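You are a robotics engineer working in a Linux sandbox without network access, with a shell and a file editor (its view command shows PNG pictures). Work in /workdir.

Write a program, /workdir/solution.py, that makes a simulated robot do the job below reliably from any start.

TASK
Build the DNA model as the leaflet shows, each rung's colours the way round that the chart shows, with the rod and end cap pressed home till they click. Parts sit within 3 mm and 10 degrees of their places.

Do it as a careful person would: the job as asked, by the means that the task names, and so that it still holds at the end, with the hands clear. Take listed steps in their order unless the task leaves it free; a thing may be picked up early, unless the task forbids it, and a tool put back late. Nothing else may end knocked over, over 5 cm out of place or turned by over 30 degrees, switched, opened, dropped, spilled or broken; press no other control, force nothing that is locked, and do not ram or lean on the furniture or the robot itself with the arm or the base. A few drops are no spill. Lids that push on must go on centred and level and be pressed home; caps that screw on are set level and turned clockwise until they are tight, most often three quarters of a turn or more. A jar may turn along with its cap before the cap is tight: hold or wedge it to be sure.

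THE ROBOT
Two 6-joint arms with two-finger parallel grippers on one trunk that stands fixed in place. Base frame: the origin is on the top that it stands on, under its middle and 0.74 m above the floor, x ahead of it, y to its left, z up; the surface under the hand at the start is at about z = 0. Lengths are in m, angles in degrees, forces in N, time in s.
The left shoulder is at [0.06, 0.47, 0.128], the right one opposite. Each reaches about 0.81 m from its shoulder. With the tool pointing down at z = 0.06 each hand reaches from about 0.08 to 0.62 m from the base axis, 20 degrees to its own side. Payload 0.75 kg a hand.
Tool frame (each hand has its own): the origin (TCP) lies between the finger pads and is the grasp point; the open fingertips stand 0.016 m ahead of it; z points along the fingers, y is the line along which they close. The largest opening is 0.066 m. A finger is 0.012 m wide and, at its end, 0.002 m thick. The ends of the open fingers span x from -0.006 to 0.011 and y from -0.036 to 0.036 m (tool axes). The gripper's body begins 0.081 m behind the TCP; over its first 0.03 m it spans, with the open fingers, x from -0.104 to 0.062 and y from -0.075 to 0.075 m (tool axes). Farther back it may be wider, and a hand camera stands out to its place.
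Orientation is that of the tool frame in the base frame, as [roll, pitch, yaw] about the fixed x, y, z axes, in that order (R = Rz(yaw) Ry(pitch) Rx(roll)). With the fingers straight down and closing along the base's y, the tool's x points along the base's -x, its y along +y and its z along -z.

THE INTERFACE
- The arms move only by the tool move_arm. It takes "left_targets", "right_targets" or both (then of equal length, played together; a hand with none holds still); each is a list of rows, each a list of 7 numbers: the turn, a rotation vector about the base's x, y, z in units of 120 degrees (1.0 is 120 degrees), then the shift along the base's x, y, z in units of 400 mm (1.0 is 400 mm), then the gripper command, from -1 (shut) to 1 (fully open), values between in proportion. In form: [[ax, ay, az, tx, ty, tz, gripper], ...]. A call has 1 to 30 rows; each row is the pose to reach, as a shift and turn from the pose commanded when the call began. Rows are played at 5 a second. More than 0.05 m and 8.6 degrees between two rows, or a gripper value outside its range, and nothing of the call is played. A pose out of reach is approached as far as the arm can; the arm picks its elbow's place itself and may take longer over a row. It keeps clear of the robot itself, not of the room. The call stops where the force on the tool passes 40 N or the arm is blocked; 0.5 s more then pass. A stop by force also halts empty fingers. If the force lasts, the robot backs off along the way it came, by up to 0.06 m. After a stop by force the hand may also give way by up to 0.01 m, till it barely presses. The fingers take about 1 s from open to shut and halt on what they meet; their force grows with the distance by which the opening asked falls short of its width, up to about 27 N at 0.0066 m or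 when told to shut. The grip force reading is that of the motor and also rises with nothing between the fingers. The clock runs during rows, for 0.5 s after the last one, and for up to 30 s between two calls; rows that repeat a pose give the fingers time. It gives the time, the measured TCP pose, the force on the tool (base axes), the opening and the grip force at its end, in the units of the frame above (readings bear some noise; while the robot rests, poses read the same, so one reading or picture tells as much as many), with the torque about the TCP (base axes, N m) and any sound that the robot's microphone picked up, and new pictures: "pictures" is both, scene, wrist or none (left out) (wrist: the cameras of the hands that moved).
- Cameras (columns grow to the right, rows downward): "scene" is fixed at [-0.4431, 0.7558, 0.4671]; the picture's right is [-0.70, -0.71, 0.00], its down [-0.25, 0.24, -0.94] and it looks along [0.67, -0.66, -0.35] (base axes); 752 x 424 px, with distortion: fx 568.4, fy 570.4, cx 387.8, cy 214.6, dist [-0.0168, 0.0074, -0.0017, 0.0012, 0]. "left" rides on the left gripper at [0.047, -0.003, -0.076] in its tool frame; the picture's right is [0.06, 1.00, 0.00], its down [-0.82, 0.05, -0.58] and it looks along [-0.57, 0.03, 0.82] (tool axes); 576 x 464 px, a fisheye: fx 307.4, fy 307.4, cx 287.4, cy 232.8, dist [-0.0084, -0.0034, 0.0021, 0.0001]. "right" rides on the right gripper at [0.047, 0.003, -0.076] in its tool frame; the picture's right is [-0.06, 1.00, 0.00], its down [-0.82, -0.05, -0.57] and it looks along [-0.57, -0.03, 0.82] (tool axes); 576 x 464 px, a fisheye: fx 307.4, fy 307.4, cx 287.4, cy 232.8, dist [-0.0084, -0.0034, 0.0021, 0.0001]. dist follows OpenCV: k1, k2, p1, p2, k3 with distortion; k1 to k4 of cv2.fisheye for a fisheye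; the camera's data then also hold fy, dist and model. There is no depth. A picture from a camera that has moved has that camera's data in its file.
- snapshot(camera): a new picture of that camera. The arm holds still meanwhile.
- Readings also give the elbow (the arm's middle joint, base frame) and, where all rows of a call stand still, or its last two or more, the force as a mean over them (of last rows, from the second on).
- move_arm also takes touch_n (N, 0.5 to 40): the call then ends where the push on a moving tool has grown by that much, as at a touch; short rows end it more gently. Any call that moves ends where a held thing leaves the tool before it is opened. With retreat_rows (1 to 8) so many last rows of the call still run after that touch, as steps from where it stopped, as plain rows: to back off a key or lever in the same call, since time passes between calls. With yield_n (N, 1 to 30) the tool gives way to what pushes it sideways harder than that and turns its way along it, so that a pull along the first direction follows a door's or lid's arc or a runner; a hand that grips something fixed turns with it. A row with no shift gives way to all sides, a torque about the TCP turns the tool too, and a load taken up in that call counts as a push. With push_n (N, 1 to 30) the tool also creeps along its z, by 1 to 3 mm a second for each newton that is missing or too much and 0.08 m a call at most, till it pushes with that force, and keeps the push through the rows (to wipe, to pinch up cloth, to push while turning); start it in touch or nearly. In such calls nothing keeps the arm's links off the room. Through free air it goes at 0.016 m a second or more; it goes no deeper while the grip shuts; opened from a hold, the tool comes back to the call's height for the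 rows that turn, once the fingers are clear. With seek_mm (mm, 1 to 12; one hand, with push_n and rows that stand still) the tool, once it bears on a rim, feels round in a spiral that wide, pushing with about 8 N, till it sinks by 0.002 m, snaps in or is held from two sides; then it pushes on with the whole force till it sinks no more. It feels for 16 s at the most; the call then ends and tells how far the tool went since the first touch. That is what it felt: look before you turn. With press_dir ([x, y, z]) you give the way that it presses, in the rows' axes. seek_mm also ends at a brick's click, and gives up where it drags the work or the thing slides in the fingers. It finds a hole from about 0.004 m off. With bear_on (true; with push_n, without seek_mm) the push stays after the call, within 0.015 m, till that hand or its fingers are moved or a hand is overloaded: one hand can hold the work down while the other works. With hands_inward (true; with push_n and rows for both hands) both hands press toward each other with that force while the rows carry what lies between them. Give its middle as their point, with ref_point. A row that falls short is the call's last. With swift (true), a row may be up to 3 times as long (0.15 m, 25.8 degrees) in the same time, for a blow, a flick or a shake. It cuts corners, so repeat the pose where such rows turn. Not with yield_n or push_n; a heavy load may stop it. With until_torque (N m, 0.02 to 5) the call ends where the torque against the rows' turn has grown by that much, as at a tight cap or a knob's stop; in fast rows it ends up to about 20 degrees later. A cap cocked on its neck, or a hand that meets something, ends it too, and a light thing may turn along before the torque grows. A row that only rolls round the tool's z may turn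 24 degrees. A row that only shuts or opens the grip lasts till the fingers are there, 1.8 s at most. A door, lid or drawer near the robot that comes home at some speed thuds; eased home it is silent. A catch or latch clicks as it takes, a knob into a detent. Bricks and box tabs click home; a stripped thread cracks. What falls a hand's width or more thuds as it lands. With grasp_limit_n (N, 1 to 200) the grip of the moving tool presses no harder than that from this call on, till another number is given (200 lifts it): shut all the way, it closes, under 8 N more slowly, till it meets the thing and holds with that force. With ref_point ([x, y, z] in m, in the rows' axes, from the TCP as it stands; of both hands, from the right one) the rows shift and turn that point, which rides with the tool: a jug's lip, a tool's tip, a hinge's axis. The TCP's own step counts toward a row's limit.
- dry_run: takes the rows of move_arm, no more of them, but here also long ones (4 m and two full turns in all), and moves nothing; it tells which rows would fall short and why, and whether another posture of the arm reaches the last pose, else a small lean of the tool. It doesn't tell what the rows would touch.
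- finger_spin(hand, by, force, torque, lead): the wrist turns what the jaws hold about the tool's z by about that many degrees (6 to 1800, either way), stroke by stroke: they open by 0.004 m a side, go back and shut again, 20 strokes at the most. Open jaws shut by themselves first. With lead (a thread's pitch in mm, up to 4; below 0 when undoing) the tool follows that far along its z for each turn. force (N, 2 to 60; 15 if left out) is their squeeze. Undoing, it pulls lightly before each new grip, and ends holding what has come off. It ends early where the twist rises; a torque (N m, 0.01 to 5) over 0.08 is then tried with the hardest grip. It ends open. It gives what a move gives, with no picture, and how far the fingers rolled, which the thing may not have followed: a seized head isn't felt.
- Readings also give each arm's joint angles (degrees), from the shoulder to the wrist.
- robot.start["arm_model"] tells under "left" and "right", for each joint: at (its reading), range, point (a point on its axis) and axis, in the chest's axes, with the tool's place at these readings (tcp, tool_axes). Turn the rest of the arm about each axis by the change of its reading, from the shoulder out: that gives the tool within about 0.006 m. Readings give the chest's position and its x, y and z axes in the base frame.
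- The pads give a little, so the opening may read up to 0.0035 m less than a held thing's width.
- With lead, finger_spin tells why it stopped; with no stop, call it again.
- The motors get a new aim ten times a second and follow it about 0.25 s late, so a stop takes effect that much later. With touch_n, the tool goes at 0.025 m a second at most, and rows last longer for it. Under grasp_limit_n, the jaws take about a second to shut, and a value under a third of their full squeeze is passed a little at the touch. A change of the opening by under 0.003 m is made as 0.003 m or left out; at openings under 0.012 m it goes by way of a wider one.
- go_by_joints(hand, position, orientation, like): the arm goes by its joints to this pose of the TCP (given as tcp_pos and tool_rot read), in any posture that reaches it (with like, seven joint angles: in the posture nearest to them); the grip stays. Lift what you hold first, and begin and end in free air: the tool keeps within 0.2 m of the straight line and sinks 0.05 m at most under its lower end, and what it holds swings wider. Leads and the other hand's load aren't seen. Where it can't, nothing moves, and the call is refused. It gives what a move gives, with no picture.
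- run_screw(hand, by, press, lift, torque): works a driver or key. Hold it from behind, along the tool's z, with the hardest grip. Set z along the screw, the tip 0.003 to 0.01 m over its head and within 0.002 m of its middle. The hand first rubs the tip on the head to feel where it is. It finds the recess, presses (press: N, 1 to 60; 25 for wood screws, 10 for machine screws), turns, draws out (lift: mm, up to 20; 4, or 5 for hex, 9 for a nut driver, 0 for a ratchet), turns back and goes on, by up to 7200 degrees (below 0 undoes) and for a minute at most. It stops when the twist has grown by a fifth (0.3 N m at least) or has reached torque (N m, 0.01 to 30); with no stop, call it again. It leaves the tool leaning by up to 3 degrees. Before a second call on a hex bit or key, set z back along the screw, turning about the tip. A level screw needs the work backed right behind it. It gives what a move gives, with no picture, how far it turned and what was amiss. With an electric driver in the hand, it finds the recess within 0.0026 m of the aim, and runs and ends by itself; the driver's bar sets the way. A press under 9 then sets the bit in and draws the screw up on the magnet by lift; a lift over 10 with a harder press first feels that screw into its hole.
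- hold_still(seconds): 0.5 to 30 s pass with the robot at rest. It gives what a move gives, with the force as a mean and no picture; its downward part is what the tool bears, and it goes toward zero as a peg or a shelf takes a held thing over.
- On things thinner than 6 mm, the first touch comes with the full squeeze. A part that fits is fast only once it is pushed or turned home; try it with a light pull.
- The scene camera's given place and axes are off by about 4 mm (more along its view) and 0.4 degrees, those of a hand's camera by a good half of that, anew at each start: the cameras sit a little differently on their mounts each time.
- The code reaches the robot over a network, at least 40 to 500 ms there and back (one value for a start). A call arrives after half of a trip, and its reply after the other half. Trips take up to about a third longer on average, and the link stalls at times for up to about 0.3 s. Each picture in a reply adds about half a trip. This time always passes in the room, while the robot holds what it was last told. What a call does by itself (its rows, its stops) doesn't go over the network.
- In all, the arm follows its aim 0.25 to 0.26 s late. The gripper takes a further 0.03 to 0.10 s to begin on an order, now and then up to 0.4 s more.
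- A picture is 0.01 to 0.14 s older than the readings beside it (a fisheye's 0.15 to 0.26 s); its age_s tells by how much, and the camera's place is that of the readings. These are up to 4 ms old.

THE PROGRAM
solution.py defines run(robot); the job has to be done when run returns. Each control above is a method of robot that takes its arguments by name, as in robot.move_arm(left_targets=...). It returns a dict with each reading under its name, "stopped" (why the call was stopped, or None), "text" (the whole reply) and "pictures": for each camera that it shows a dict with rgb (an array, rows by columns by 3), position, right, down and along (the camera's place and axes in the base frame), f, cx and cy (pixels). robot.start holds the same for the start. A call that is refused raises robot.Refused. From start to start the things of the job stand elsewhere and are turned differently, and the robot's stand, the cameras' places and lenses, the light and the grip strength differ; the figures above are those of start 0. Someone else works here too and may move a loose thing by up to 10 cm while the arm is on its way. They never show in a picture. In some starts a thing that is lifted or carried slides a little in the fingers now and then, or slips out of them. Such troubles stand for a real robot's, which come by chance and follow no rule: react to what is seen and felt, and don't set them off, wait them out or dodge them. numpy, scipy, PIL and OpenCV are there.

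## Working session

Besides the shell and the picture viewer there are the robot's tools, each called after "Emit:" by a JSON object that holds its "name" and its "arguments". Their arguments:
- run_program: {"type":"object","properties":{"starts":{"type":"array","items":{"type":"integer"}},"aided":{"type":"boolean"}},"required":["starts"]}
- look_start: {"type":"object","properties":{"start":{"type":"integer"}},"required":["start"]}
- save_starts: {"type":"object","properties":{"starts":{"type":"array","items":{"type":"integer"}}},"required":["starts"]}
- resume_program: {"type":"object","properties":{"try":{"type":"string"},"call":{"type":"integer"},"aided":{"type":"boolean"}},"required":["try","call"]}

Start 0 reads:
time: 0.0
left_tcp_pos: [0.2996, 0.471, 0.3055]
left_tool_rot: [180.0, -1.0, 179.9]
left_wrist_force: [-0.6, -0.1, -0.8]
left_moment: [0.02, -0.01, -0.03]
left_grip_width: 0.066
left_gripper_force: 0.1
left_joint angles: [-0.3, -20.2, 0.0, 95.7, 0.0, 105.5, -0.4]
left_elbow: [0.013, 0.4699, 0.4299]
right_tcp_pos: [0.2702, -0.2291, 0.3103]
right_tool_rot: [-179.2, -0.7, -179.9]
right_wrist_force: [-0.5, -0.4, -0.3]
right_moment: [0.0, 0.0, 0.01]
right_grip_width: 0.066
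right_gripper_force: 0.1
right_joint angles: [48.9, -4.9, 0.0, 79.8, 0.0, 106.2, 48.7]
right_elbow: [0.0821, -0.4439, 0.4319]
chest position: [0.0, 0.0, 0.1279]
chest axes: [[1.0, -0.0002, 0.0], [0.0002, 1.0, 0.0], [0.0, 0.0, 1.0]]
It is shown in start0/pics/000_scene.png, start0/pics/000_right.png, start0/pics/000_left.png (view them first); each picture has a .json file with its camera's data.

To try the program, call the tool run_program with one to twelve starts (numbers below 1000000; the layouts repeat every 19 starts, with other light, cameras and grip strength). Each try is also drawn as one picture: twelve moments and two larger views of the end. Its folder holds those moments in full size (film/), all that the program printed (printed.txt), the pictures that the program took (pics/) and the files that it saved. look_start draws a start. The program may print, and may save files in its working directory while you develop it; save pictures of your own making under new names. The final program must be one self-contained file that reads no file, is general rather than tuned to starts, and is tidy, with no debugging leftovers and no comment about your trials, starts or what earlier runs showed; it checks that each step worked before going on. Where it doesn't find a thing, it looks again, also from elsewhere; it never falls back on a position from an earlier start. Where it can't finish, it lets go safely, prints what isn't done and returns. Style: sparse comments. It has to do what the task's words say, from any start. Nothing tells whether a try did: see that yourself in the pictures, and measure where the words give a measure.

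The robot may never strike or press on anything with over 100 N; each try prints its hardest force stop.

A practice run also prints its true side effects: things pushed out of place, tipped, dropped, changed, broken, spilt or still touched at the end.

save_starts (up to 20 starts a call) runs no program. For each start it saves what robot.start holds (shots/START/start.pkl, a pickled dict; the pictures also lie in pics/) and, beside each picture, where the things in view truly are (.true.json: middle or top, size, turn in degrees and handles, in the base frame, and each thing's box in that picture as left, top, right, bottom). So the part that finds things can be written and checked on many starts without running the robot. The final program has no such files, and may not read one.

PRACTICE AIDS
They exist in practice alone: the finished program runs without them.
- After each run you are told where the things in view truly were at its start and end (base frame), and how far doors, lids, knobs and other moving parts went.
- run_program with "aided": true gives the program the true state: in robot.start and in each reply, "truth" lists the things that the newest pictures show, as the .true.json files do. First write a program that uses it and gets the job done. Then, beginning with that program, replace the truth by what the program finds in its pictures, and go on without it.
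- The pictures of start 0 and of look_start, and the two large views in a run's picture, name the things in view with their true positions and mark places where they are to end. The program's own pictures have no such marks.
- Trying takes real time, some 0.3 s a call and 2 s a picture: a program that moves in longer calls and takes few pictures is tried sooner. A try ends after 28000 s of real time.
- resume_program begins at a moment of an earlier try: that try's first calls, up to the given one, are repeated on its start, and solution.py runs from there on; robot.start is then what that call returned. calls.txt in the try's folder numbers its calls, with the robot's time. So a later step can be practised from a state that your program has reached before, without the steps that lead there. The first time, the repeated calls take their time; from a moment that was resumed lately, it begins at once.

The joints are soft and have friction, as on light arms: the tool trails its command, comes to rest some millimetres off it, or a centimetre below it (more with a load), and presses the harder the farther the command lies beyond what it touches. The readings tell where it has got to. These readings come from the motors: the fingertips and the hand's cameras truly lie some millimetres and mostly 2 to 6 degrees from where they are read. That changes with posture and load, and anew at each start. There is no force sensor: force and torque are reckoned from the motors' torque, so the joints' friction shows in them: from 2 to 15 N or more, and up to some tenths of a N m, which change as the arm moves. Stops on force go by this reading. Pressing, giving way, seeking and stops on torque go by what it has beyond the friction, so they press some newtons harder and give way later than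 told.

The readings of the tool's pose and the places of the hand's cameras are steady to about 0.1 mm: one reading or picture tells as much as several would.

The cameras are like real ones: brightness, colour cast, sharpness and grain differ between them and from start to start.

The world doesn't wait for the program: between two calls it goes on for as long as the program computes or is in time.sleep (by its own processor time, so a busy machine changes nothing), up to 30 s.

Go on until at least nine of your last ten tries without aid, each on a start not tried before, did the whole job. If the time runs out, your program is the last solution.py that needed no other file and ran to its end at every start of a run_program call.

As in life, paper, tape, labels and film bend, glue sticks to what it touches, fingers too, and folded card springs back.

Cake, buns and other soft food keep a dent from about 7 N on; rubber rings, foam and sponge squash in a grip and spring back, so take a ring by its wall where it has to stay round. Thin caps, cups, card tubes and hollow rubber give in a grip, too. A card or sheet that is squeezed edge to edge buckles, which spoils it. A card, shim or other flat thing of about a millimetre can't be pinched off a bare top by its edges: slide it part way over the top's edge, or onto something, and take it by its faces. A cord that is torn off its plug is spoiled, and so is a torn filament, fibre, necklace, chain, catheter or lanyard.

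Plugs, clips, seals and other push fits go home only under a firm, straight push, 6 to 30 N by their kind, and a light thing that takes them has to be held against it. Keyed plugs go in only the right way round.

```bash
cd /workdir; ls -laR . | head -50; cat start0/pics/*.json; nproc; free -g; python3 -V
```

```text
.:
total 16
drwxr-xr-x  4 agent agent 4096 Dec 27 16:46 .
drwxr-xr-x 22 root  root  4096 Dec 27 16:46 ..
drwxr-xr-x  2 agent agent 4096 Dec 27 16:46 pics
drwxr-xr-x  3 agent agent 4096 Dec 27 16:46 start0

./pics:
total 8
drwxr-xr-x 2 agent agent 4096 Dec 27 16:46 .
drwxr-xr-x 4 agent agent 4096 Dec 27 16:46 ..

./start0:
total 12
drwxr-xr-x 3 agent agent 4096 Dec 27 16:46 .
drwxr-xr-x 4 agent agent 4096 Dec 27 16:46 ..
drwxr-xr-x 2 agent agent 4096 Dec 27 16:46 pics

./start0/pics:
total 1112
drwxr-xr-x 2 agent agent   4096 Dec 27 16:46 .
drwxr-xr-x 3 agent agent   4096 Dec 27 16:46 ..
-rw-r--r-- 1 agent agent    272 Jan  1  1970 000_left.json
-rw-r--r-- 1 agent agent 387234 Jan  1  1970 000_left.png
-rw-r--r-- 1 agent agent    278 Jan  1  1970 000_right.json
-rw-r--r-- 1 agent agent 347907 Jan  1  1970 000_right.png
-rw-r--r-- 1 agent agent    279 Jan  1  1970 000_scene.json
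-rw-r--r-- 1 agent agent 379762 Jan  1  1970 000_scene.png
{"position": [0.254, 0.4683, 0.3822], "right": [-0.0579, 0.9983, 0.0015], "down": [0.826, 0.047, 0.5616], "along": [0.5605, 0.0338, -0.8274], "f": 307.4, "cx": 287.4, "cy": 232.8, "fy": 307.4, "dist": [-0.0084, -0.0034, 0.0021, 0.0001], "model": "fisheye", "age_s": 0.195}{"position": [0.2237, -0.2251, 0.3862], "right": [0.0576, 0.9982, -0.0142], "down": [0.8236, -0.0394, 0.5658], "along": [0.5643, -0.0443, -0.8244], "f": 307.4, "cx": 287.4, "cy": 232.8, "fy": 307.4, "dist": [-0.0084, -0.0034, 0.0021, 0.0001], "model": "fisheye", "age_s": 0.204}{"position": [-0.4431, 0.7558, 0.4671], "right": [-0.7023, -0.7119, 0.0], "down": [-0.2477, 0.2444, -0.9375], "along": [0.6674, -0.6585, -0.3479], "f": 568.4, "cx": 387.8, "cy": 214.6, "fy": 570.4, "dist": [-0.0168, 0.0074, -0.0017, 0.0012, 0], "model": "radial", "age_s": 0.088}2
               total        used        free      shared  buff/cache   available
Mem:               3           0           3           0           0           3
Swap:              0           0           0
Python 3.13.15
```

View /workdir/start0/pics/000_scene.png

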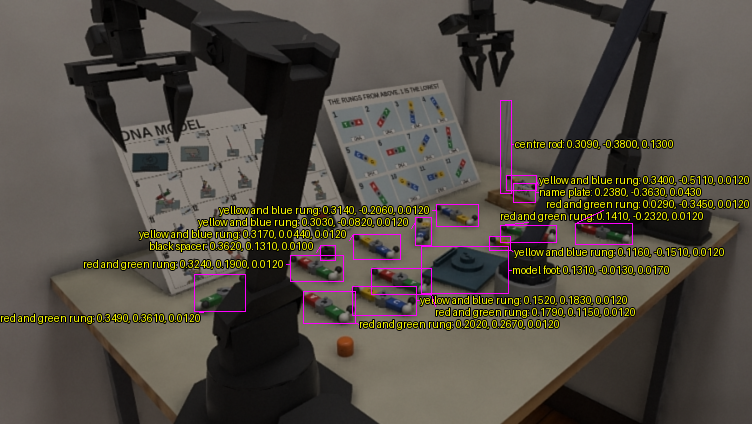

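View /workdir/start0/pics/000_right.png

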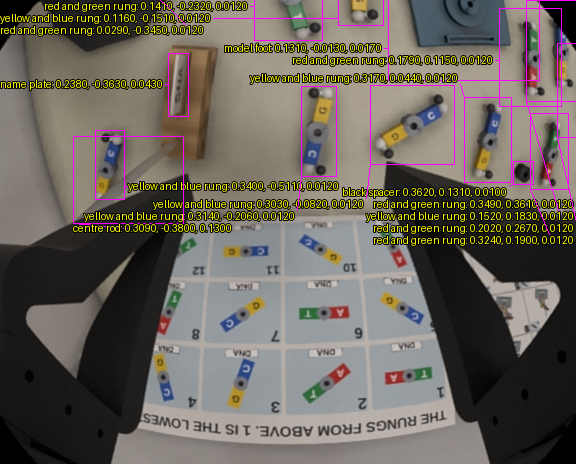

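View /workdir/start0/pics/000_left.png

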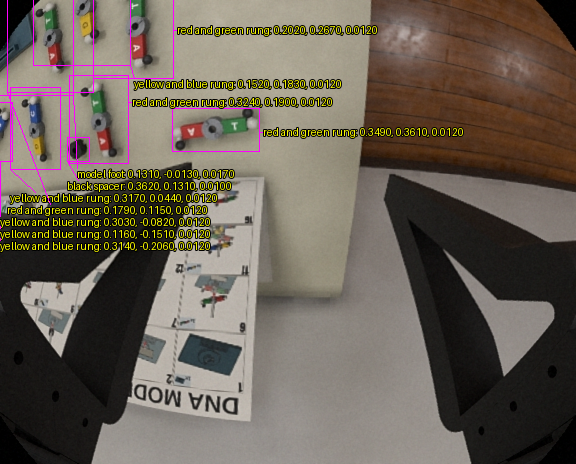

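Emit:
{"name": "save_starts", "arguments": {"starts": [0,1,2,3,4,5,6,7,8,9,10,11,12,13,14,15,16,17,18]}}

```text
shots/0: start.pkl, pics/000_scene.true.json, pics/000_right.true.json, pics/000_left.true.json
shots/1: start.pkl, pics/000_scene.true.json, pics/000_right.true.json, pics/000_left.true.json
shots/2: start.pkl, pics/000_scene.true.json, pics/000_right.true.json, pics/000_left.true.json
shots/3: start.pkl, pics/000_scene.true.json, pics/000_right.true.json, pics/000_left.true.json
shots/4: start.pkl, pics/000_scene.true.json, pics/000_right.true.json, pics/000_left.true.json
shots/5: start.pkl, pics/000_scene.true.json, pics/000_right.true.json, pics/000_left.true.json
shots/6: start.pkl, pics/000_scene.true.json, pics/000_right.true.json, pics/000_left.true.json
shots/7: start.pkl, pics/000_scene.true.json, pics/000_right.true.json, pics/000_left.true.json
shots/8: start.pkl, pics/000_scene.true.json, pics/000_right.true.json, pics/000_left.true.json
shots/9: start.pkl, pics/000_scene.true.json, pics/000_right.true.json, pics/000_left.true.json
shots/10: start.pkl, pics/000_scene.true.json, pics/000_right.true.json, pics/000_left.true.json
shots/11: start.pkl, pics/000_scene.true.json, pics/000_right.true.json, pics/000_left.true.json
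shots/12: start.pkl, pics/000_scene.true.json, pics/000_right.true.json, pics/000_left.true.json
shots/13: start.pkl, pics/000_scene.true.json, pics/000_right.true.json, pics/000_left.true.json
shots/14: start.pkl, pics/000_scene.true.json, pics/000_right.true.json, pics/000_left.true.json
shots/15: start.pkl, pics/000_scene.true.json, pics/000_right.true.json, pics/000_left.true.json
shots/16: start.pkl, pics/000_scene.true.json, pics/000_right.true.json, pics/000_left.true.json
shots/17: start.pkl, pics/000_scene.true.json, pics/000_right.true.json, pics/000_left.true.json
shots/18: start.pkl, pics/000_scene.true.json, pics/000_right.true.json, pics/000_left.true.json
```

```bash
cd /workdir; ls -R shots/0; cat shots/0/pics/*.true.json | head -150; python3 -c "
import pickle
d=pickle.load(open('shots/0/start.pkl','rb'))
for k,v in d.items():
    if k!='pictures': print(k, repr(v)[:3000])
    else:
        for c,p in v.items(): print(c,{a:(b if a!='rgb' else b.shape) for a,b in p.items()})
"; pip list 2>/dev/null
```

```text
shots/0:
pics
start.pkl

shots/0/pics:
000_left.json
000_left.png
000_left.true.json
000_right.json
000_right.png
000_right.true.json
000_scene.json
000_scene.png
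000_scene.true.json
{"time_s": 0.0, "things": [{"name": "model foot", "centre": [0.131, -0.013, 0.017], "size": [0.15, 0.11, 0.034], "yaw": 101.0, "tilt": 0, "foot_top_z": [0.0, 0.034], "box": [-39, -42, 73, 95]}, {"name": "black spacer", "centre": [0.362, 0.131, 0.01], "size": [0.028, 0.028, 0.02], "yaw": -149.0, "tilt": 0, "foot_top_z": [0.0, 0.02], "box": [67, 137, 89, 161]}, {"name": "red and green rung", "centre": [0.141, -0.232, 0.012], "size": [0.116, 0.045, 0.023], "yaw": -167.0, "tilt": 0, "foot_top_z": [0.0, 0.023]}, {"name": "red and green rung", "centre": [0.349, 0.361, 0.012], "size": [0.116, 0.045, 0.023], "yaw": -85.0, "tilt": 0, "foot_top_z": [0.0, 0.023], "box": [172, 108, 259, 151]}, {"name": "yellow and blue rung", "centre": [0.152, 0.183, 0.012], "size": [0.116, 0.045, 0.023], "yaw": 5.0, "tilt": 0, "foot_top_z": [0.0, 0.023], "box": [33, -46, 130, 65]}, {"name": "yellow and blue rung", "centre": [0.317, 0.044, 0.012], "size": [0.116, 0.045, 0.023], "yaw": -9.0, "tilt": 0, "foot_top_z": [0.0, 0.023], "box": [10, 87, 60, 169]}, {"name": "yellow and blue rung", "centre": [0.34, -0.511, 0.012], "size": [0.116, 0.045, 0.023], "yaw": -34.0, "tilt": 0, "foot_top_z": [0.0, 0.023]}, {"name": "red and green rung", "centre": [0.179, 0.115, 0.012], "size": [0.116, 0.045, 0.023], "yaw": 3.0, "tilt": 0, "foot_top_z": [0.0, 0.023], "box": [7, -16, 93, 92]}, {"name": "yellow and blue rung", "centre": [0.303, -0.082, 0.012], "size": [0.116, 0.045, 0.023], "yaw": -58.0, "tilt": 0, "foot_top_z": [0.0, 0.023], "box": [-15, 102, 12, 161]}, {"name": "red and green rung", "centre": [0.202, 0.267, 0.012], "size": [0.116, 0.045, 0.023], "yaw": -1.0, "tilt": 0, "foot_top_z": [0.0, 0.023], "box": [93, -23, 173, 78]}, {"name": "red and green rung", "centre": [0.324, 0.19, 0.012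], "size": [0.116, 0.045, 0.023], "yaw": 0.0, "tilt": 0, "foot_top_z": [0.0, 0.023], "box": [69, 75, 128, 163]}, {"name": "yellow and blue rung", "centre": [0.116, -0.151, 0.012], "size": [0.116, 0.045, 0.023], "yaw": -2.0, "tilt": 0, "foot_top_z": [0.0, 0.023], "box": [-34, 63, -26, 79]}, {"name": "yellow and blue rung", "centre": [0.314, -0.206, 0.012], "size": [0.116, 0.045, 0.023], "yaw": 166.0, "tilt": 0, "foot_top_z": [0.0, 0.023], "box": [-49, 111, -12, 180]}, {"name": "red and green rung", "centre": [0.029, -0.345, 0.012], "size": [0.116, 0.045, 0.023], "yaw": 2.0, "tilt": 0, "foot_top_z": [0.0, 0.023]}, {"name": "name plate", "centre": [0.238, -0.363, 0.043], "size": [0.07, 0.003, 0.034], "yaw": -13.0, "tilt": 0, "foot_top_z": [0.026, 0.06]}, {"name": "centre rod", "centre": [0.309, -0.38, 0.13], "size": [0.01, 0.01, 0.243], "yaw": -103.0, "tilt": 0, "foot_top_z": [0.008, 0.251]}]}{"time_s": 0.0, "things": [{"name": "model foot", "centre": [0.131, -0.013, 0.017], "size": [0.15, 0.11, 0.034], "yaw": 101.0, "tilt": 0, "foot_top_z": [0.0, 0.034], "box": [388, -59, 539, 80]}, {"name": "black spacer", "centre": [0.362, 0.131, 0.01], "size": [0.028, 0.028, 0.02], "yaw": -149.0, "tilt": 0, "foot_top_z": [0.0, 0.02], "box": [513, 161, 533, 184]}, {"name": "red and green rung", "centre": [0.141, -0.232, 0.012], "size": [0.116, 0.045, 0.023], "yaw": -167.0, "tilt": 0, "foot_top_z": [0.0, 0.023], "box": [254, -44, 322, 40]}, {"name": "red and green rung", "centre": [0.349, 0.361, 0.012], "size": [0.116, 0.045, 0.023], "yaw": -85.0, "tilt": 0, "foot_top_z": [0.0, 0.023], "box": [578, 156, 617, 194]}, {"name": "yellow and blue rung", "centre": [0.152, 0.183, 0.012], "size": [0.116, 0.045, 0.023], "yaw": 5.0, "tilt": 0, "foot_top_z": [0.0, 0.023], "box": [526, 0, 591, 101]},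 {"name": "yellow and blue rung", "centre": [0.317, 0.044, 0.012], "size": [0.116, 0.045, 0.023], "yaw": -9.0, "tilt": 0, "foot_top_z": [0.0, 0.023], "box": [464, 97, 511, 182]}, {"name": "yellow and blue rung", "centre": [0.34, -0.511, 0.012], "size": [0.116, 0.045, 0.023], "yaw": -34.0, "tilt": 0, "foot_top_z": [0.0, 0.023], "box": [95, 130, 124, 199]}, {"name": "red and green rung", "centre": [0.179, 0.115, 0.012], "size": [0.116, 0.045, 0.023], "yaw": 3.0, "tilt": 0, "foot_top_z": [0.0, 0.023], "box": [499, 8, 561, 106]}, {"name": "yellow and blue rung", "centre": [0.303, -0.082, 0.012], "size": [0.116, 0.045, 0.023], "yaw": -58.0, "tilt": 0, "foot_top_z": [0.0, 0.023], "box": [370, 85, 454, 164]}, {"name": "red and green rung", "centre": [0.202, 0.267, 0.012], "size": [0.116, 0.045, 0.023], "yaw": -1.0, "tilt": 0, "foot_top_z": [0.0, 0.023], "box": [557, 43, 612, 137]}, {"name": "red and green rung", "centre": [0.324, 0.19, 0.012], "size": [0.116, 0.045, 0.023], "yaw": 0.0, "tilt": 0, "foot_top_z": [0.0, 0.023], "box": [530, 113, 568, 189]}, {"name": "yellow and blue rung", "centre": [0.116, -0.151, 0.012], "size": [0.116, 0.045, 0.023], "yaw": -2.0, "tilt": 0, "foot_top_z": [0.0, 0.023], "box": [338, -63, 383, 25]}, {"name": "yellow and blue rung", "centre": [0.314, -0.206, 0.012], "size": [0.116, 0.045, 0.023], "yaw": 166.0, "tilt": 0, "foot_top_z": [0.0, 0.023], "box": [301, 86, 336, 176]}, {"name": "red and green rung", "centre": [0.029, -0.345, 0.012], "size": [0.116, 0.045, 0.023], "yaw": 2.0, "tilt": 0, "foot_top_z": [0.0, 0.023], "box": [140, -108, 230, -20]}, {"name": "name plate", "centre": [0.238, -0.363, 0.043], "size": [0.07, 0.003, 0.034], "yaw": -13.0, "tilt": 0, "foot_top_z": [0.026, 0.06], "box": [168, 53, 188, 116]}, {"name": "centre rod", "centre":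 [0.309, -0.38, 0.13], "size": [0.01, 0.01, 0.243], "yaw": -103.0, "tilt": 0, "foot_top_z": [0.008, 0.251], "box": [73, 136, 183, 223]}]}{"time_s": 0.0, "things": [{"name": "model foot", "centre": [0.131, -0.013, 0.017], "size": [0.15, 0.11, 0.034], "yaw": 101.0, "tilt": 0, "foot_top_z": [0.0, 0.034], "box": [421, 246, 508, 293]}, {"name": "black spacer", "centre": [0.362, 0.131, 0.01], "size": [0.028, 0.028, 0.02], "yaw": -149.0, "tilt": 0, "foot_top_z": [0.0, 0.02], "box": [320, 245, 335, 260]}, {"name": "red and green rung", "centre": [0.141, -0.232, 0.012], "size": [0.116, 0.045, 0.023], "yaw": -167.0, "tilt": 0, "foot_top_z": [0.0, 0.023], "box": [500, 225, 556, 242]}, {"name": "red and green rung", "centre": [0.349, 0.361, 0.012], "size": [0.116, 0.045, 0.023], "yaw": -85.0, "tilt": 0, "foot_top_z": [0.0, 0.023], "box": [194, 274, 245, 311]}, {"name": "yellow and blue rung", "centre": [0.152, 0.183, 0.012], "size": [0.116, 0.045, 0.023], "yaw": 5.0, "tilt": 0, "foot_top_z": [0.0, 0.023], "box": [352, 286, 416, 315]}, {"name": "yellow and blue rung", "centre": [0.317, 0.044, 0.012], "size": [0.116, 0.045, 0.023], "yaw": -9.0, "tilt": 0, "foot_top_z": [0.0, 0.023], "box": [353, 234, 400, 259]}, {"name": "yellow and blue rung", "centre": [0.34, -0.511, 0.012], "size": [0.116, 0.045, 0.023], "yaw": -34.0, "tilt": 0, "foot_top_z": [0.0, 0.023], "box": [506, 175, 536, 190]}, {"name": "red and green rung", "centre": [0.179, 0.115, 0.012], "size": [0.116, 0.045, 0.023], "yaw": 3.0, "tilt": 0, "foot_top_z": [0.0, 0.023], "box": [371, 268, 431, 294]}, {"name": "yellow and blue rung", "centre": [0.303, -0.082, 0.012], "size": [0.116, 0.045, 0.023], "yaw": -58.0, "tilt": 0, "foot_top_z": [0.0, 0.023], "box": [415, 217, 431, 245]}, {"name": "red and green rung", "centre": [0.202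, 0.267, 0.012], "size": [0.116, 0.045, 0.023], "yaw": -1.0, "tilt": 0, "foot_top_z": [0.0, 0.023], "box": [303, 291, 355, 323]}, {"name": "red and green rung", "centre": [0.324, 0.19, 0.012], "size": [0.116, 0.045, 0.023], "yaw": 0.0, "tilt": 0, "foot_top_z": [0.0, 0.023], "box": [290, 255, 343, 281]}, {"name": "yellow and blue rung", "centre": [0.116, -0.151, 0.012], "size": [0.116, 0.045, 0.023], "yaw": -2.0, "tilt": 0, "foot_top_z": [0.0, 0.023], "box": [489, 236, 510, 250]}, {"name": "yellow and blue rung", "centre": [0.314, -0.206, 0.012], "size": [0.116, 0.045, 0.023], "yaw": 166.0, "tilt": 0, "foot_top_z": [0.0, 0.023], "box": [436, 204, 478, 226]}, {"name": "red and green rung", "centre": [0.029, -0.345, 0.012], "size": [0.116, 0.045, 0.023], "yaw": 2.0, "tilt": 0, "foot_top_z": [0.0, 0.023], "box": [575, 223, 632, 244]}, {"name": "name plate", "centre": [0.238, -0.363, 0.043], "size": [0.07, 0.003, 0.034], "yaw": -13.0, "tilt": 0, "foot_top_z": [0.026, 0.06], "box": [513, 183, 535, 202]}, {"name": "centre rod", "centre": [0.309, -0.38, 0.13], "size": [0.01, 0.01, 0.243], "yaw": -103.0, "tilt": 0, "foot_top_z": [0.008, 0.251], "box": [500, 100, 511, 193]}]}stopped None
text 'time: 0.0\nleft_tcp_pos: [0.2996, 0.471, 0.3055]\nleft_tool_rot: [180.0, -1.0, 179.9]\nleft_wrist_force: [-0.6, -0.1, -0.8]\nleft_moment: [0.02, -0.01, -0.03]\nleft_grip_width: 0.066\nleft_gripper_force: 0.1\nleft_joint angles: [-0.3, -20.2, 0.0, 95.7, 0.0, 105.5, -0.4]\nleft_elbow: [0.013, 0.4699, 0.4299]\nright_tcp_pos: [0.2702, -0.2291, 0.3103]\nright_tool_rot: [-179.2, -0.7, -179.9]\nright_wrist_force: [-0.5, -0.4, -0.3]\nright_moment: [0.0, 0.0, 0.01]\nright_grip_width: 0.066\nright_gripper_force: 0.1\nright_joint angles: [48.9, -4.9, 0.0, 79.8, 0.0, 106.2, 48.7]\nright_elbow: [0.0821,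 -0.4439, 0.4319]\nchest position: [0.0, 0.0, 0.1279]\nchest axes: [[1.0, -0.0002, 0.0], [0.0002, 1.0, 0.0], [0.0, 0.0, 1.0]]'
time 0.0
left_tcp_pos [0.2996, 0.471, 0.3055]
left_tool_rot [180.0, -1.0, 179.9]
left_wrist_force [-0.6, -0.1, -0.8]
left_moment [0.02, -0.01, -0.03]
left_grip_width 0.066
left_gripper_force 0.1
left_joint angles [-0.3, -20.2, 0.0, 95.7, 0.0, 105.5, -0.4]
left_elbow [0.013, 0.4699, 0.4299]
right_tcp_pos [0.2702, -0.2291, 0.3103]
right_tool_rot [-179.2, -0.7, -179.9]
right_wrist_force [-0.5, -0.4, -0.3]
right_moment [0.0, 0.0, 0.01]
right_grip_width 0.066
right_gripper_force 0.1
right_joint angles [48.9, -4.9, 0.0, 79.8, 0.0, 106.2, 48.7]
right_elbow [0.0821, -0.4439, 0.4319]
chest position [0.0, 0.0, 0.1279]
chest axes [[1.0, -0.0002, 0.0], [0.0002, 1.0, 0.0], [0.0, 0.0, 1.0]]
scene {'position': array([-0.4431,  0.7558,  0.4671]), 'right': array([-0.7023, -0.7119,  0.    ]), 'down': array([-0.2477,  0.2444, -0.9375]), 'along': array([ 0.6674, -0.6585, -0.3479]), 'f': 568.4, 'cx': 387.8, 'cy': 214.6, 'fy': 570.4, 'dist': array([-0.0168,  0.0074, -0.0017,  0.0012,  0.    ]), 'model': 'radial', 'age_s': 0.088, 'rgb': (424, 752, 3)}
right {'position': array([ 0.2237, -0.2251,  0.3862]), 'right': array([ 0.0576,  0.9982, -0.0142]), 'down': array([ 0.8236, -0.0394,  0.5658]), 'along': array([ 0.5643, -0.0443, -0.8244]), 'f': 307.4, 'cx': 287.4, 'cy': 232.8, 'fy': 307.4, 'dist': array([-0.0084, -0.0034,  0.0021,  0.0001]), 'model': 'fisheye', 'age_s': 0.204, 'rgb': (464, 576, 3)}
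left {'position': array([0.254 , 0.4683, 0.3822]), 'right': array([-0.0579,  0.9983,  0.0015]), 'down': array([0.826 , 0.047 , 0.5616]), 'along': array([ 0.5605,  0.0338, -0.8274]), 'f': 307.4, 'cx': 287.4, 'cy': 232.8, 'fy': 307.4, 'dist': array([-0.0084, -0.0034,  0.0021,  0.0001]), 'model': 'fisheye', 'age_s': 0.195, 'rgb': (464, 576, 3)}
arm_model {'left': {'at': [-0.27, -20.17, 0.0, 95.69, 0.01, 105.52, -0.41], 'range': [[-175.0, 175.0], [-104.0, 70.0], [0.0, 0.0], [2.0, 178.0], [-175.0, 175.0], [-105.0, 126.0], [-175.0, 175.0]], 'point': [[0.06, 0.47, -0.048], [0.06, 0.47, 0.0], [0.06, 0.47, 0.0], [0.0125, 0.4698, 0.3022], [0.2061, 0.4707, 0.3522], [0.3029, 0.4711, 0.3772], [0.301, 0.4711, 0.2725]], 'axis': [[0.0, 0.0, -1.0], [-0.0047, 1.0, 0.0], [0.0, 0.0, 0.0], [-0.0047, 1.0, 0.0], [-0.9682, -0.0045, -0.25], [-0.0046, 1.0, -0.0002], [0.0181, 0.0003, 0.9998]], 'slides': [False, False, False, False, False, False, False], 'tcp': [0.2994, 0.4711, 0.1775], 'tool_axes': [[-0.9998, 0.0017, 0.0174], [0.0017, 1.0, -0.0003], [-0.0174, -0.0003, -0.9998]]}, 'right': {'at': [48.87, -4.86, 0.0, 79.8, 0.04, 106.18, 48.71], 'range': [[-175.0, 175.0], [-104.0, 70.0], [0.0, 0.0], [2.0, 178.0], [-175.0, 175.0], [-105.0, 126.0], [-175.0, 175.0]], 'point': [[0.06, -0.47, -0.048], [0.06, -0.47, 0.0], [0.06, -0.47, 0.0], [0.0823, -0.4444, 0.304], [0.2094, -0.299, 0.356], [0.2729, -0.2262, 0.3819], [0.2715, -0.2277, 0.2772]], 'axis': [[0.0, 0.0, 1.0], [-0.7532, 0.6578, 0.0], [0.0, 0.0, 0.0], [-0.7532, 0.6578, 0.0], [0.6352, 0.7273, 0.2598], [-0.7533, 0.6577, 0.0007], [-0.0134, -0.0143, -0.9998]], 'slides': [False, False, False, False, False, False, False], 'tcp': [0.2703, -0.2291, 0.1822], 'tool_axes': [[-0.9999, -0.0021, 0.0127], [-0.0023, 0.9999, -0.0143], [-0.0126, -0.0143, -0.9998]]}}
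```

```bash
cd /workdir; python3 -c "import scipy,cv2,PIL,numpy;print(scipy.__version__,cv2.__version__,PIL.__version__,numpy.__version__)"; python3 -c "import matplotlib" ; which gcc g++; python3 -c "
import cv2,numpy as np
im=cv2.imread('shots/0/pics/000_scene.png')
cv2.imwrite('/tmp/a.png',cv2.resize(im[60:380,100:700],None,fx=2.5,fy=2.5,interpolation=cv2.INTER_CUBIC))
ims=[cv2.imread(f'shots/{i}/pics/000_scene.png') for i in range(1,7)]
cv2.imwrite('/tmp/b.png',np.vstack([np.hstack(ims[i:i+2]) for i in (0,2,4)]))
"
```

```text
1.16.1 4.12.0 12.3.0 2.3.5Traceback (most recent call last):
  File "<string>", line 1, in <module>
    import matplotlib
ModuleNotFoundError: No module named 'matplotlib'
which: no gcc in (/usr/local/sbin:/usr/local/bin:/usr/sbin:/usr/bin:/sbin:/bin)
which: no g++ in (/usr/local/sbin:/usr/local/bin:/usr/sbin:/usr/bin:/sbin:/bin)
```

View /tmp/a.png

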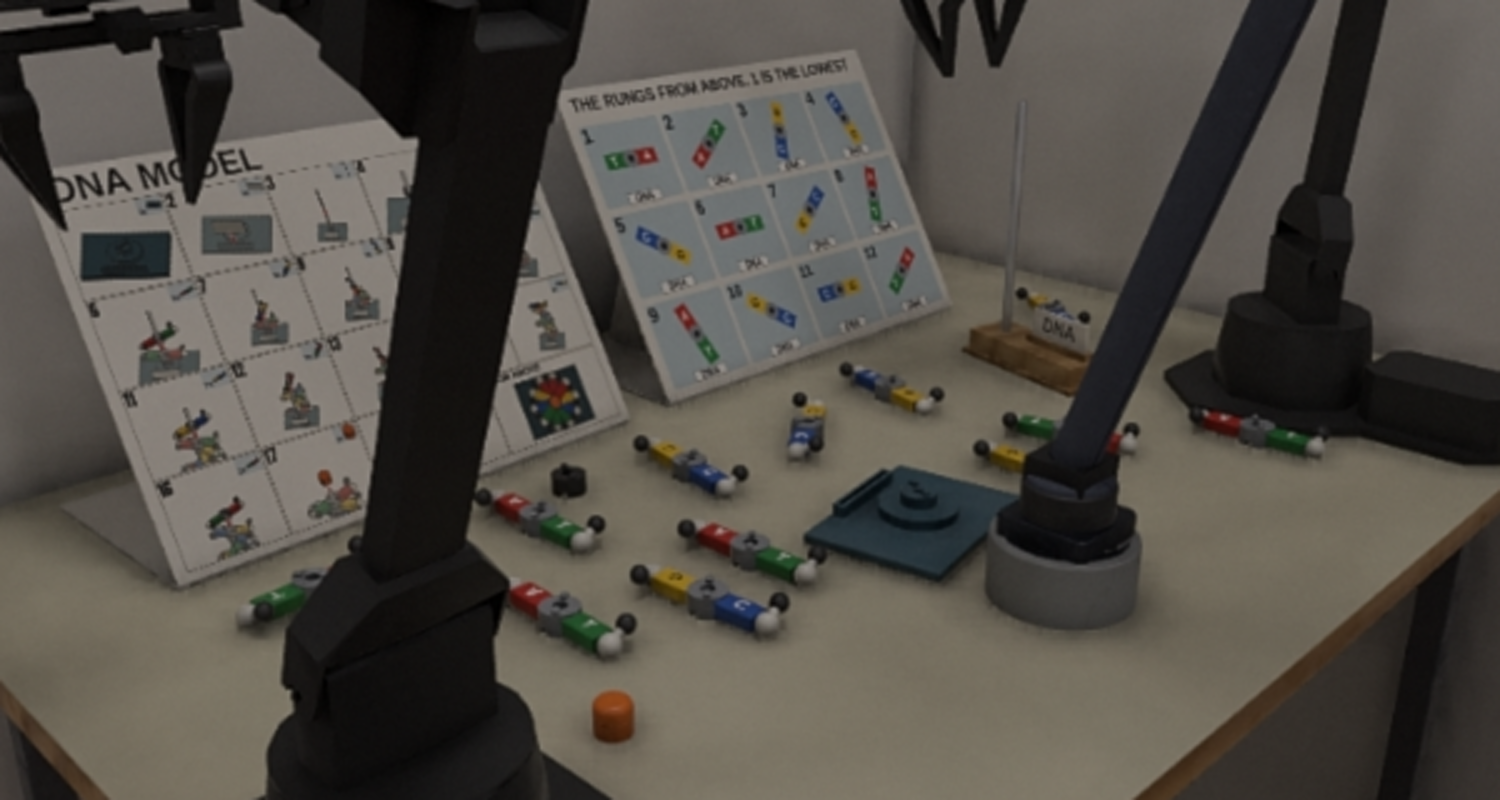

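View /tmp/b.png

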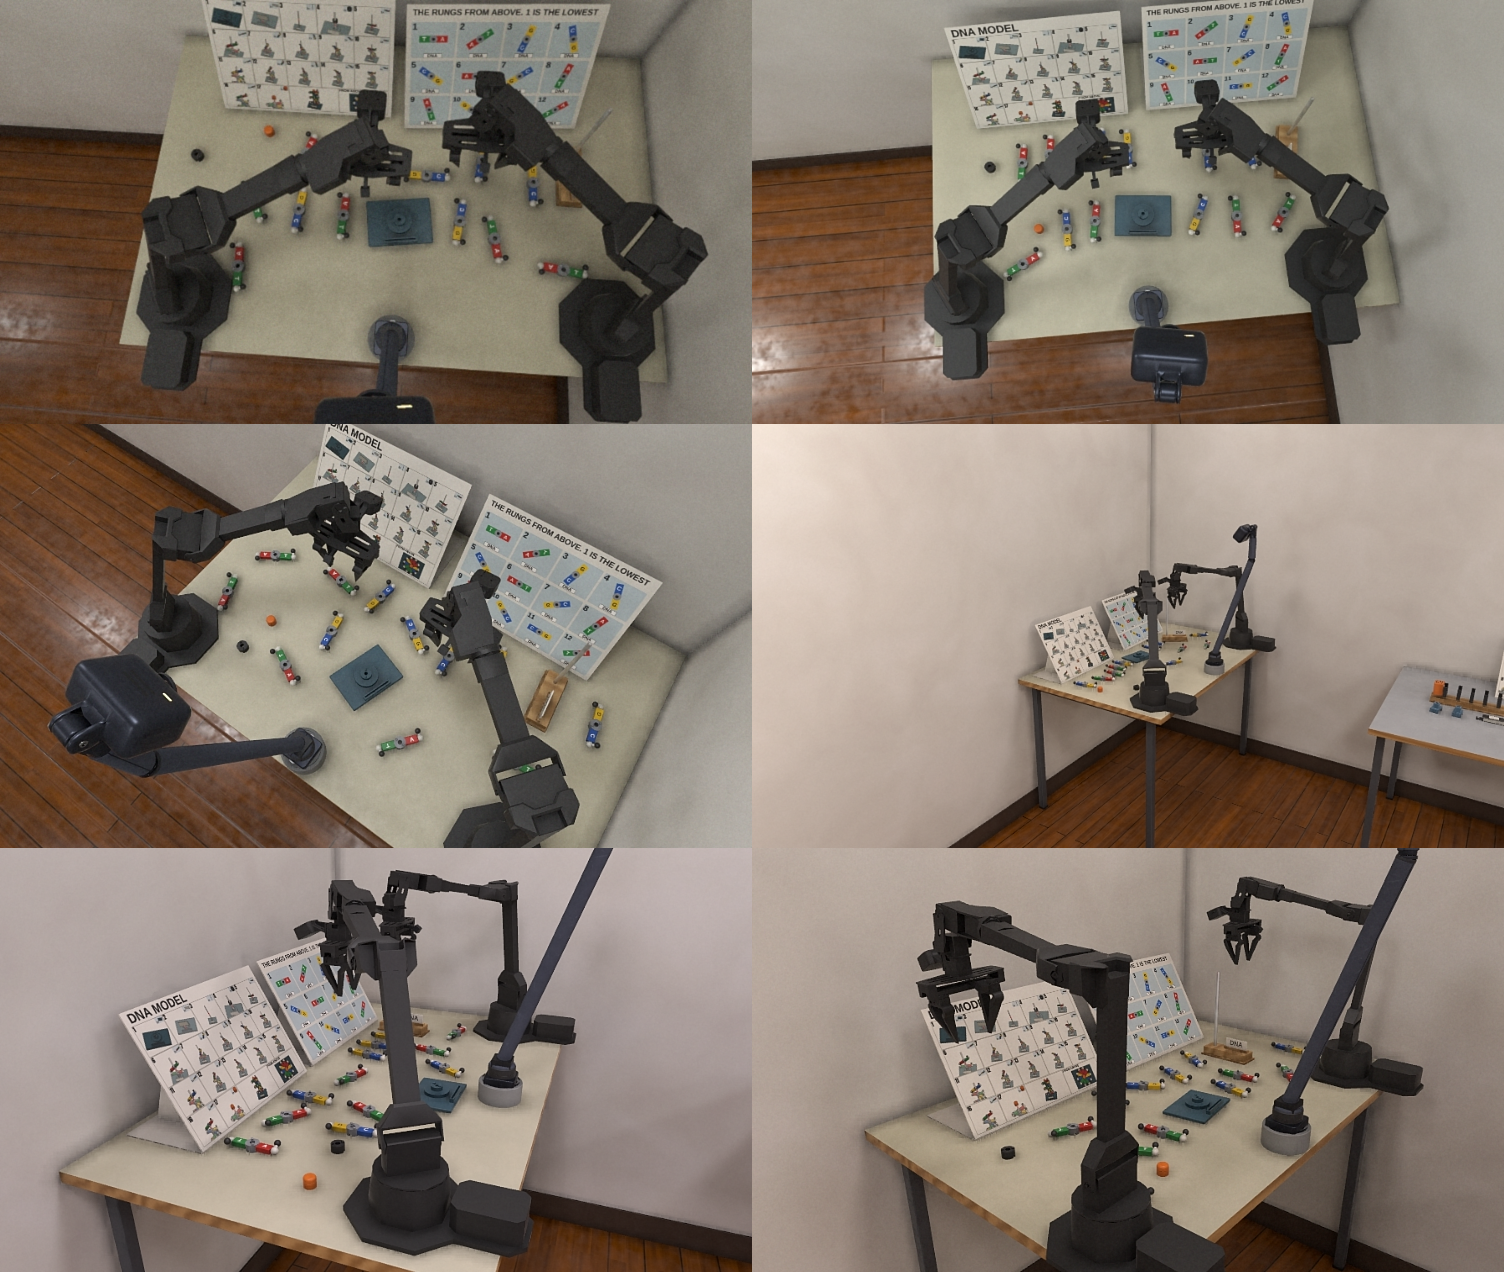

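```bash
cd /workdir; python3 -c "
import json,pickle,glob
for i in range(19):
    d=pickle.load(open(f'shots/{i}/start.pkl','rb'))
    T={}
    for f in glob.glob(f'shots/{i}/pics/*.true.json'):
        for t in json.load(open(f))['things']:
            T[(t['name'],tuple(t['centre']))]=t
    print('---',i,d['left_tcp_pos'],d['right_tcp_pos'],d['pictures']['scene']['position'],d['pictures']['left']['f'],d['pictures']['left']['rgb'].shape,d['chest position'],d['arm_model']['left']['point'][0])
    s=''
    for k in sorted(T):
        t=T[k]
        n={'red and green rung':'RG','yellow and blue rung':'YB'}.get(t['name'],t['name'])
        s+=f\"{n}({t['centre'][0]:.3f},{t['centre'][1]:.3f},{t['yaw']:.0f}) \"
    print(s)
"

```

```text
--- 0 [0.2996, 0.471, 0.3055] [0.2702, -0.2291, 0.3103] [-0.4431  0.7558  0.4671] 307.4 (464, 576, 3) [0.0, 0.0, 0.1279] [0.06, 0.47, -0.048]
black spacer(0.362,0.131,-149) centre rod(0.309,-0.380,-103) model foot(0.131,-0.013,101) name plate(0.238,-0.363,-13) RG(0.029,-0.345,2) RG(0.141,-0.232,-167) RG(0.179,0.115,3) RG(0.202,0.267,-1) RG(0.324,0.190,0) RG(0.349,0.361,-85) YB(0.116,-0.151,-2) YB(0.152,0.183,5) YB(0.303,-0.082,-58) YB(0.314,-0.206,166) YB(0.317,0.044,-9) YB(0.340,-0.511,-34) 
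--- 1 [0.2804, 0.0693, 0.2639] [0.3225, -0.1423, 0.2649] [-0.0599 -0.0098  1.1289] 307.4 (464, 576, 3) [-0.0, 0.0, 0.128] [0.06, 0.47, -0.048]
black spacer(0.403,0.501,-86) centre rod(0.451,-0.401,-91) model foot(0.267,-0.002,-83) name plate(0.378,-0.400,-1) RG(0.138,0.358,5) RG(0.177,-0.377,81) RG(0.240,-0.223,-169) RG(0.273,0.130,-4) RG(0.297,0.343,21) RG(0.423,0.234,-18) YB(0.276,-0.141,171) YB(0.281,0.235,-6) YB(0.383,-0.313,1) YB(0.385,-0.060,89) YB(0.424,0.078,-80) YB(0.433,-0.191,-10) 
--- 2 [0.2737, 0.0943, 0.3044] [0.3163, -0.1563, 0.265] [-0.1037  0.0283  1.4693] 307.4 (464, 576, 3) [-0.0, 0.0, 0.1279] [0.06, 0.47, -0.048]
black spacer(0.410,0.391,177) centre rod(0.423,-0.421,-101) model foot(0.239,-0.009,-96) name plate(0.351,-0.408,-11) RG(0.138,0.313,-64) RG(0.212,-0.380,142) RG(0.214,-0.255,176) RG(0.234,0.119,-10) RG(0.411,0.303,-8) RG(0.431,0.228,-7) YB(0.219,0.194,179) YB(0.227,-0.155,151) YB(0.395,-0.309,12) YB(0.398,-0.199,-1) YB(0.428,0.015,-2) YB(0.440,0.084,177) 
--- 3 [0.3371, 0.1059, 0.2639] [0.3044, -0.1795, 0.2653] [-0.0899 -0.2921  1.1447] 307.4 (464, 576, 3) [0.0, 0.0, 0.128] [0.06, 0.47, -0.048]
black spacer(0.120,0.298,-66) centre rod(0.479,-0.400,-85) model foot(0.234,-0.009,-19) name plate(0.406,-0.406,5) RG(0.142,0.174,-119) RG(0.144,-0.169,-41) RG(0.217,0.438,-161) RG(0.256,-0.416,95) RG(0.380,0.407,121) RG(0.418,0.207,77) YB(0.283,0.137,8) YB(0.395,-0.149,0) YB(0.397,-0.044,-127) YB(0.437,0.091,170) YB(0.442,-0.529,9) YB(0.443,-0.264,10) 
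--- 4 [0.3394, 0.0995, 0.2639] [0.3099, -0.1692, 0.2649] [-1.1165  2.4085  1.0343] 307.4 (464, 576, 3) [-0.0001, -0.0, 0.128] [0.06, 0.47, -0.048]
black spacer(0.203,0.395,-20) centre rod(0.447,-0.301,-56) model foot(0.421,0.037,-100) name plate(0.387,-0.342,34) RG(0.147,0.286,111) RG(0.200,-0.327,-77) RG(0.288,-0.196,-85) RG(0.388,0.305,-4) RG(0.395,0.390,-159) RG(0.424,0.240,0) YB(0.221,0.016,-118) YB(0.323,-0.468,38) YB(0.421,0.495,-170) YB(0.432,0.169,-173) YB(0.436,-0.116,179) YB(0.464,-0.206,-4) 
--- 5 [0.3368, 0.107, 0.2639] [0.3131, -0.1632, 0.2651] [-0.1828  1.2042  0.5855] 307.4 (464, 576, 3) [0.0001, -0.0, 0.128] [0.06, 0.47, -0.048]
black spacer(0.251,0.345,-87) centre rod(0.408,-0.363,-96) model foot(0.139,0.046,-90) name plate(0.336,-0.356,-6) RG(0.201,-0.377,-103) RG(0.232,-0.214,-14) RG(0.251,0.187,-25) RG(0.364,0.031,-111) RG(0.406,0.276,-126) RG(0.408,0.403,179) YB(0.162,-0.103,149) YB(0.251,0.273,3) YB(0.376,-0.272,-3) YB(0.383,-0.119,-13) YB(0.389,-0.195,-1) YB(0.404,0.172,174) 
--- 6 [0.3965, 0.4712, 0.2861] [0.3813, -0.4254, 0.2929] [-0.4657  1.0189  0.5866] 307.4 (464, 576, 3) [0.0002, -0.0001, 0.128] [0.06, 0.47, -0.048]
black spacer(0.406,0.411,-71) centre rod(0.428,-0.380,-89) model foot(0.244,-0.025,-81) name plate(0.355,-0.381,1) RG(0.171,-0.352,132) RG(0.219,0.138,7) RG(0.222,0.240,30) RG(0.269,-0.253,-178) RG(0.381,0.254,-114) RG(0.422,0.091,169) YB(0.138,0.347,170) YB(0.237,-0.163,167) YB(0.265,-0.546,178) YB(0.402,-0.146,158) YB(0.420,-0.033,-144) YB(0.435,-0.276,-32) 
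--- 7 [0.3374, 0.1041, 0.2641] [0.3217, -0.1451, 0.2647] [-0.3074  0.714   0.5179] 307.4 (464, 576, 3) [0.0001, -0.0, 0.1279] [0.06, 0.47, -0.048]
black spacer(0.169,0.081,42) centre rod(0.442,-0.440,-90) model foot(0.249,-0.059,-87) name plate(0.369,-0.441,0) RG(0.185,0.287,-175) RG(0.213,-0.412,80) RG(0.305,0.466,9) RG(0.312,0.079,7) RG(0.421,0.259,-4) RG(0.441,-0.288,-1) YB(0.153,0.170,6) YB(0.288,-0.232,-122) YB(0.348,-0.357,0) YB(0.423,-0.196,-177) YB(0.429,-0.059,48) YB(0.457,0.088,135) 
--- 8 [0.2879, 0.0252, 0.267] [0.3111, -0.2799, 0.3337] [-0.3277  0.8207  0.3959] 307.4 (464, 576, 3) [0.0001, -0.0, 0.1279] [0.06, 0.47, -0.048]
black spacer(0.338,0.345,111) centre rod(0.462,-0.385,-89) model foot(0.333,-0.130,-92) name plate(0.389,-0.387,1) RG(0.109,-0.185,97) RG(0.117,0.285,17) RG(0.245,-0.343,-108) RG(0.269,0.098,-9) RG(0.358,0.205,20) RG(0.428,0.333,-75) YB(0.178,-0.051,-90) YB(0.220,0.196,0) YB(0.404,-0.499,127) YB(0.406,0.058,-150) YB(0.454,-0.254,-2) YB(0.474,-0.135,-107) 
--- 9 [0.3371, 0.1064, 0.264] [0.3175, -0.1539, 0.2846] [-0.0942 -0.0024  0.649 ] 307.4 (464, 576, 3) [-0.0001, -0.0001, 0.1281] [0.06, 0.47, -0.048]
black spacer(0.130,0.304,64) centre rod(0.331,-0.411,-88) model foot(0.281,-0.059,-178) name plate(0.258,-0.413,2) RG(0.169,-0.290,-22) RG(0.198,0.090,17) RG(0.313,-0.246,0) RG(0.320,0.436,-148) RG(0.349,0.297,72) RG(0.393,0.191,0) YB(0.195,0.190,6) YB(0.274,-0.177,177) YB(0.426,0.106,20) YB(0.446,-0.126,7) YB(0.447,-0.204,-180) YB(0.452,-0.423,-13) 
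--- 10 [0.2807, 0.068, 0.2641] [0.3027, -0.1831, 0.2649] [-0.0568  0.1258  1.0906] 307.4 (464, 576, 3) [-0.0001, -0.0002, 0.128] [0.06, 0.47, -0.048]
black spacer(0.256,0.046,90) centre rod(0.421,-0.431,-103) model foot(0.185,-0.089,-15) name plate(0.350,-0.414,-13) RG(0.136,0.116,0) RG(0.214,-0.238,163) RG(0.283,-0.323,6) RG(0.344,0.217,-3) RG(0.370,0.287,-2) RG(0.399,0.390,-63) YB(0.140,0.280,176) YB(0.351,-0.225,-2) YB(0.357,-0.008,110) YB(0.390,-0.143,3) YB(0.391,0.115,-168) YB(0.432,-0.321,0) 
--- 11 [0.2804, 0.0693, 0.2636] [0.3417, -0.2404, 0.2655] [-0.318  -0.1103  1.4324] 307.4 (464, 576, 3) [0.0001, -0.0, 0.1278] [0.06, 0.47, -0.048]
black spacer(0.255,0.352,-116) centre rod(0.456,-0.411,-75) model foot(0.440,-0.051,-84) name plate(0.386,-0.430,15) RG(0.143,0.295,118) RG(0.227,0.086,-105) RG(0.244,-0.268,-163) RG(0.274,-0.422,-77) RG(0.302,0.237,-22) RG(0.434,0.432,-65) YB(0.222,-0.040,27) YB(0.278,-0.174,13) YB(0.416,-0.182,179) YB(0.429,-0.247,-1) YB(0.431,-0.320,4) YB(0.448,0.110,-8) 
--- 12 [0.3293, 0.1272, 0.2638] [0.315, -0.1584, 0.2651] [-0.249   0.7872  0.4764] 307.4 (464, 576, 3) [-0.0, 0.0001, 0.1283] [0.06, 0.47, -0.048]
black spacer(0.248,0.165,-174) centre rod(0.478,-0.418,-89) model foot(0.228,-0.040,0) name plate(0.405,-0.419,1) RG(0.126,-0.301,-124) RG(0.222,0.366,-161) RG(0.229,0.273,4) RG(0.252,-0.252,176) RG(0.443,0.225,9) RG(0.468,0.357,-125) YB(0.158,0.109,75) YB(0.203,-0.156,-3) YB(0.318,0.087,-164) YB(0.358,-0.168,169) YB(0.387,-0.085,-170) YB(0.436,-0.306,-38) 
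--- 13 [0.2815, 0.0618, 0.2638] [0.3128, -0.1635, 0.2652] [-0.3354  0.905   1.5478] 307.4 (464, 576, 3) [0.0002, -0.0002, 0.1279] [0.06, 0.47, -0.048]
black spacer(0.311,0.298,0) centre rod(0.470,-0.411,-94) model foot(0.248,-0.016,107) name plate(0.397,-0.406,-4) RG(0.197,0.351,-72) RG(0.199,-0.389,93) RG(0.278,-0.243,-179) RG(0.351,0.155,106) RG(0.403,0.318,158) RG(0.459,0.122,-126) YB(0.172,0.217,-14) YB(0.258,-0.161,159) YB(0.420,-0.234,22) YB(0.432,-0.139,-176) YB(0.437,-0.317,1) YB(0.445,-0.041,9) 
--- 14 [0.3344, 0.1133, 0.2644] [0.3112, -0.1657, 0.265] [-0.086  -0.0018  0.658 ] 307.4 (464, 576, 3) [-0.0, 0.0, 0.1279] [0.06, 0.47, -0.048]
black spacer(0.259,0.504,-61) centre rod(0.377,-0.393,-89) model foot(0.234,0.020,-90) name plate(0.304,-0.395,1) RG(0.098,-0.307,-70) RG(0.199,0.154,-171) RG(0.224,0.374,85) RG(0.244,-0.258,106) RG(0.300,0.244,6) RG(0.374,0.315,1) YB(0.142,0.249,-23) YB(0.199,-0.119,-22) YB(0.363,-0.295,1) YB(0.366,-0.069,-65) YB(0.366,0.168,-174) YB(0.382,-0.193,-19) 
--- 15 [0.3327, 0.1184, 0.2637] [0.2967, -0.1922, 0.2651] [-0.717   1.0541  0.5211] 307.4 (464, 576, 3) [0.0, 0.0003, 0.128] [0.06, 0.47, -0.048]
black spacer(0.131,0.354,152) centre rod(0.394,-0.394,-97) model foot(0.173,0.015,-111) name plate(0.322,-0.385,-7) RG(0.040,-0.180,160) RG(0.040,0.234,-142) RG(0.175,-0.344,-92) RG(0.251,0.495,1) RG(0.394,0.265,157) RG(0.426,0.403,-74) YB(0.242,-0.161,-162) YB(0.274,0.198,-67) YB(0.347,0.019,-162) YB(0.382,-0.107,17) YB(0.392,-0.215,-2) YB(0.399,-0.293,-7) 
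--- 16 [0.3057, 0.1781, 0.2651] [0.3301, -0.1249, 0.2646] [-0.6614  0.9371  0.6202] 307.4 (464, 576, 3) [-0.0001, -0.0001, 0.1281] [0.06, 0.47, -0.048]
black spacer(0.167,0.207,-168) centre rod(0.374,-0.358,-90) model foot(0.195,0.036,-88) name plate(0.301,-0.358,0) RG(0.045,0.262,0) RG(0.245,-0.258,-145) RG(0.256,-0.496,149) RG(0.398,0.356,29) RG(0.404,0.248,0) RG(0.407,0.461,-20) YB(0.221,-0.114,-158) YB(0.265,0.494,-180) YB(0.359,-0.121,-46) YB(0.374,0.154,152) YB(0.392,-0.253,25) YB(0.410,0.016,-73) 
--- 17 [0.3968, 0.4688, 0.298] [0.2814, -0.2147, 0.3056] [-0.0793  0.2172  1.0968] 307.4 (464, 576, 3) [-0.0, 0.0, 0.1281] [0.06, 0.47, -0.048]
black spacer(0.242,0.221,-119) centre rod(0.330,-0.461,-85) model foot(0.192,-0.039,72) name plate(0.258,-0.467,5) RG(0.153,0.127,144) RG(0.277,-0.244,167) RG(0.287,-0.357,-26) RG(0.294,0.109,172) RG(0.419,0.299,67) RG(0.438,0.170,24) YB(0.325,-0.017,-85) YB(0.371,0.433,147) YB(0.421,-0.139,-180) YB(0.426,-0.376,-5) YB(0.428,-0.280,-2) YB(0.441,-0.026,-112) 
--- 18 [0.2865, 0.0349, 0.2635] [0.3103, -0.1685, 0.2647] [ 0.0168 -0.2559  1.133 ] 307.4 (464, 576, 3) [0.0, 0.0001, 0.1279] [0.06, 0.47, -0.048]
black spacer(0.367,0.467,-45) centre rod(0.331,-0.482,-115) model foot(0.256,-0.023,107) name plate(0.265,-0.451,-25) RG(0.145,0.168,173) RG(0.202,0.400,-145) RG(0.270,-0.254,-172) RG(0.279,0.115,3) RG(0.282,-0.350,8) RG(0.421,0.150,112) YB(0.278,-0.154,179) YB(0.292,0.202,-25) YB(0.377,0.365,175) YB(0.420,-0.193,177) YB(0.420,-0.114,-166) YB(0.427,-0.306,-127) 
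```

```bash
cd /workdir; python3 -c "
import cv2,numpy as np
ims=[cv2.imread(f'shots/{i}/pics/000_right.png')[::-1,::-1] for i in range(0,12)]
ims=[cv2.resize(i,None,fx=.85,fy=.85,interpolation=cv2.INTER_AREA) for i in ims]
cv2.imwrite('/tmp/b.png',np.vstack([np.hstack(ims[i:i+4]) for i in (0,4,8)]))
"
```

```text
(no output)
```

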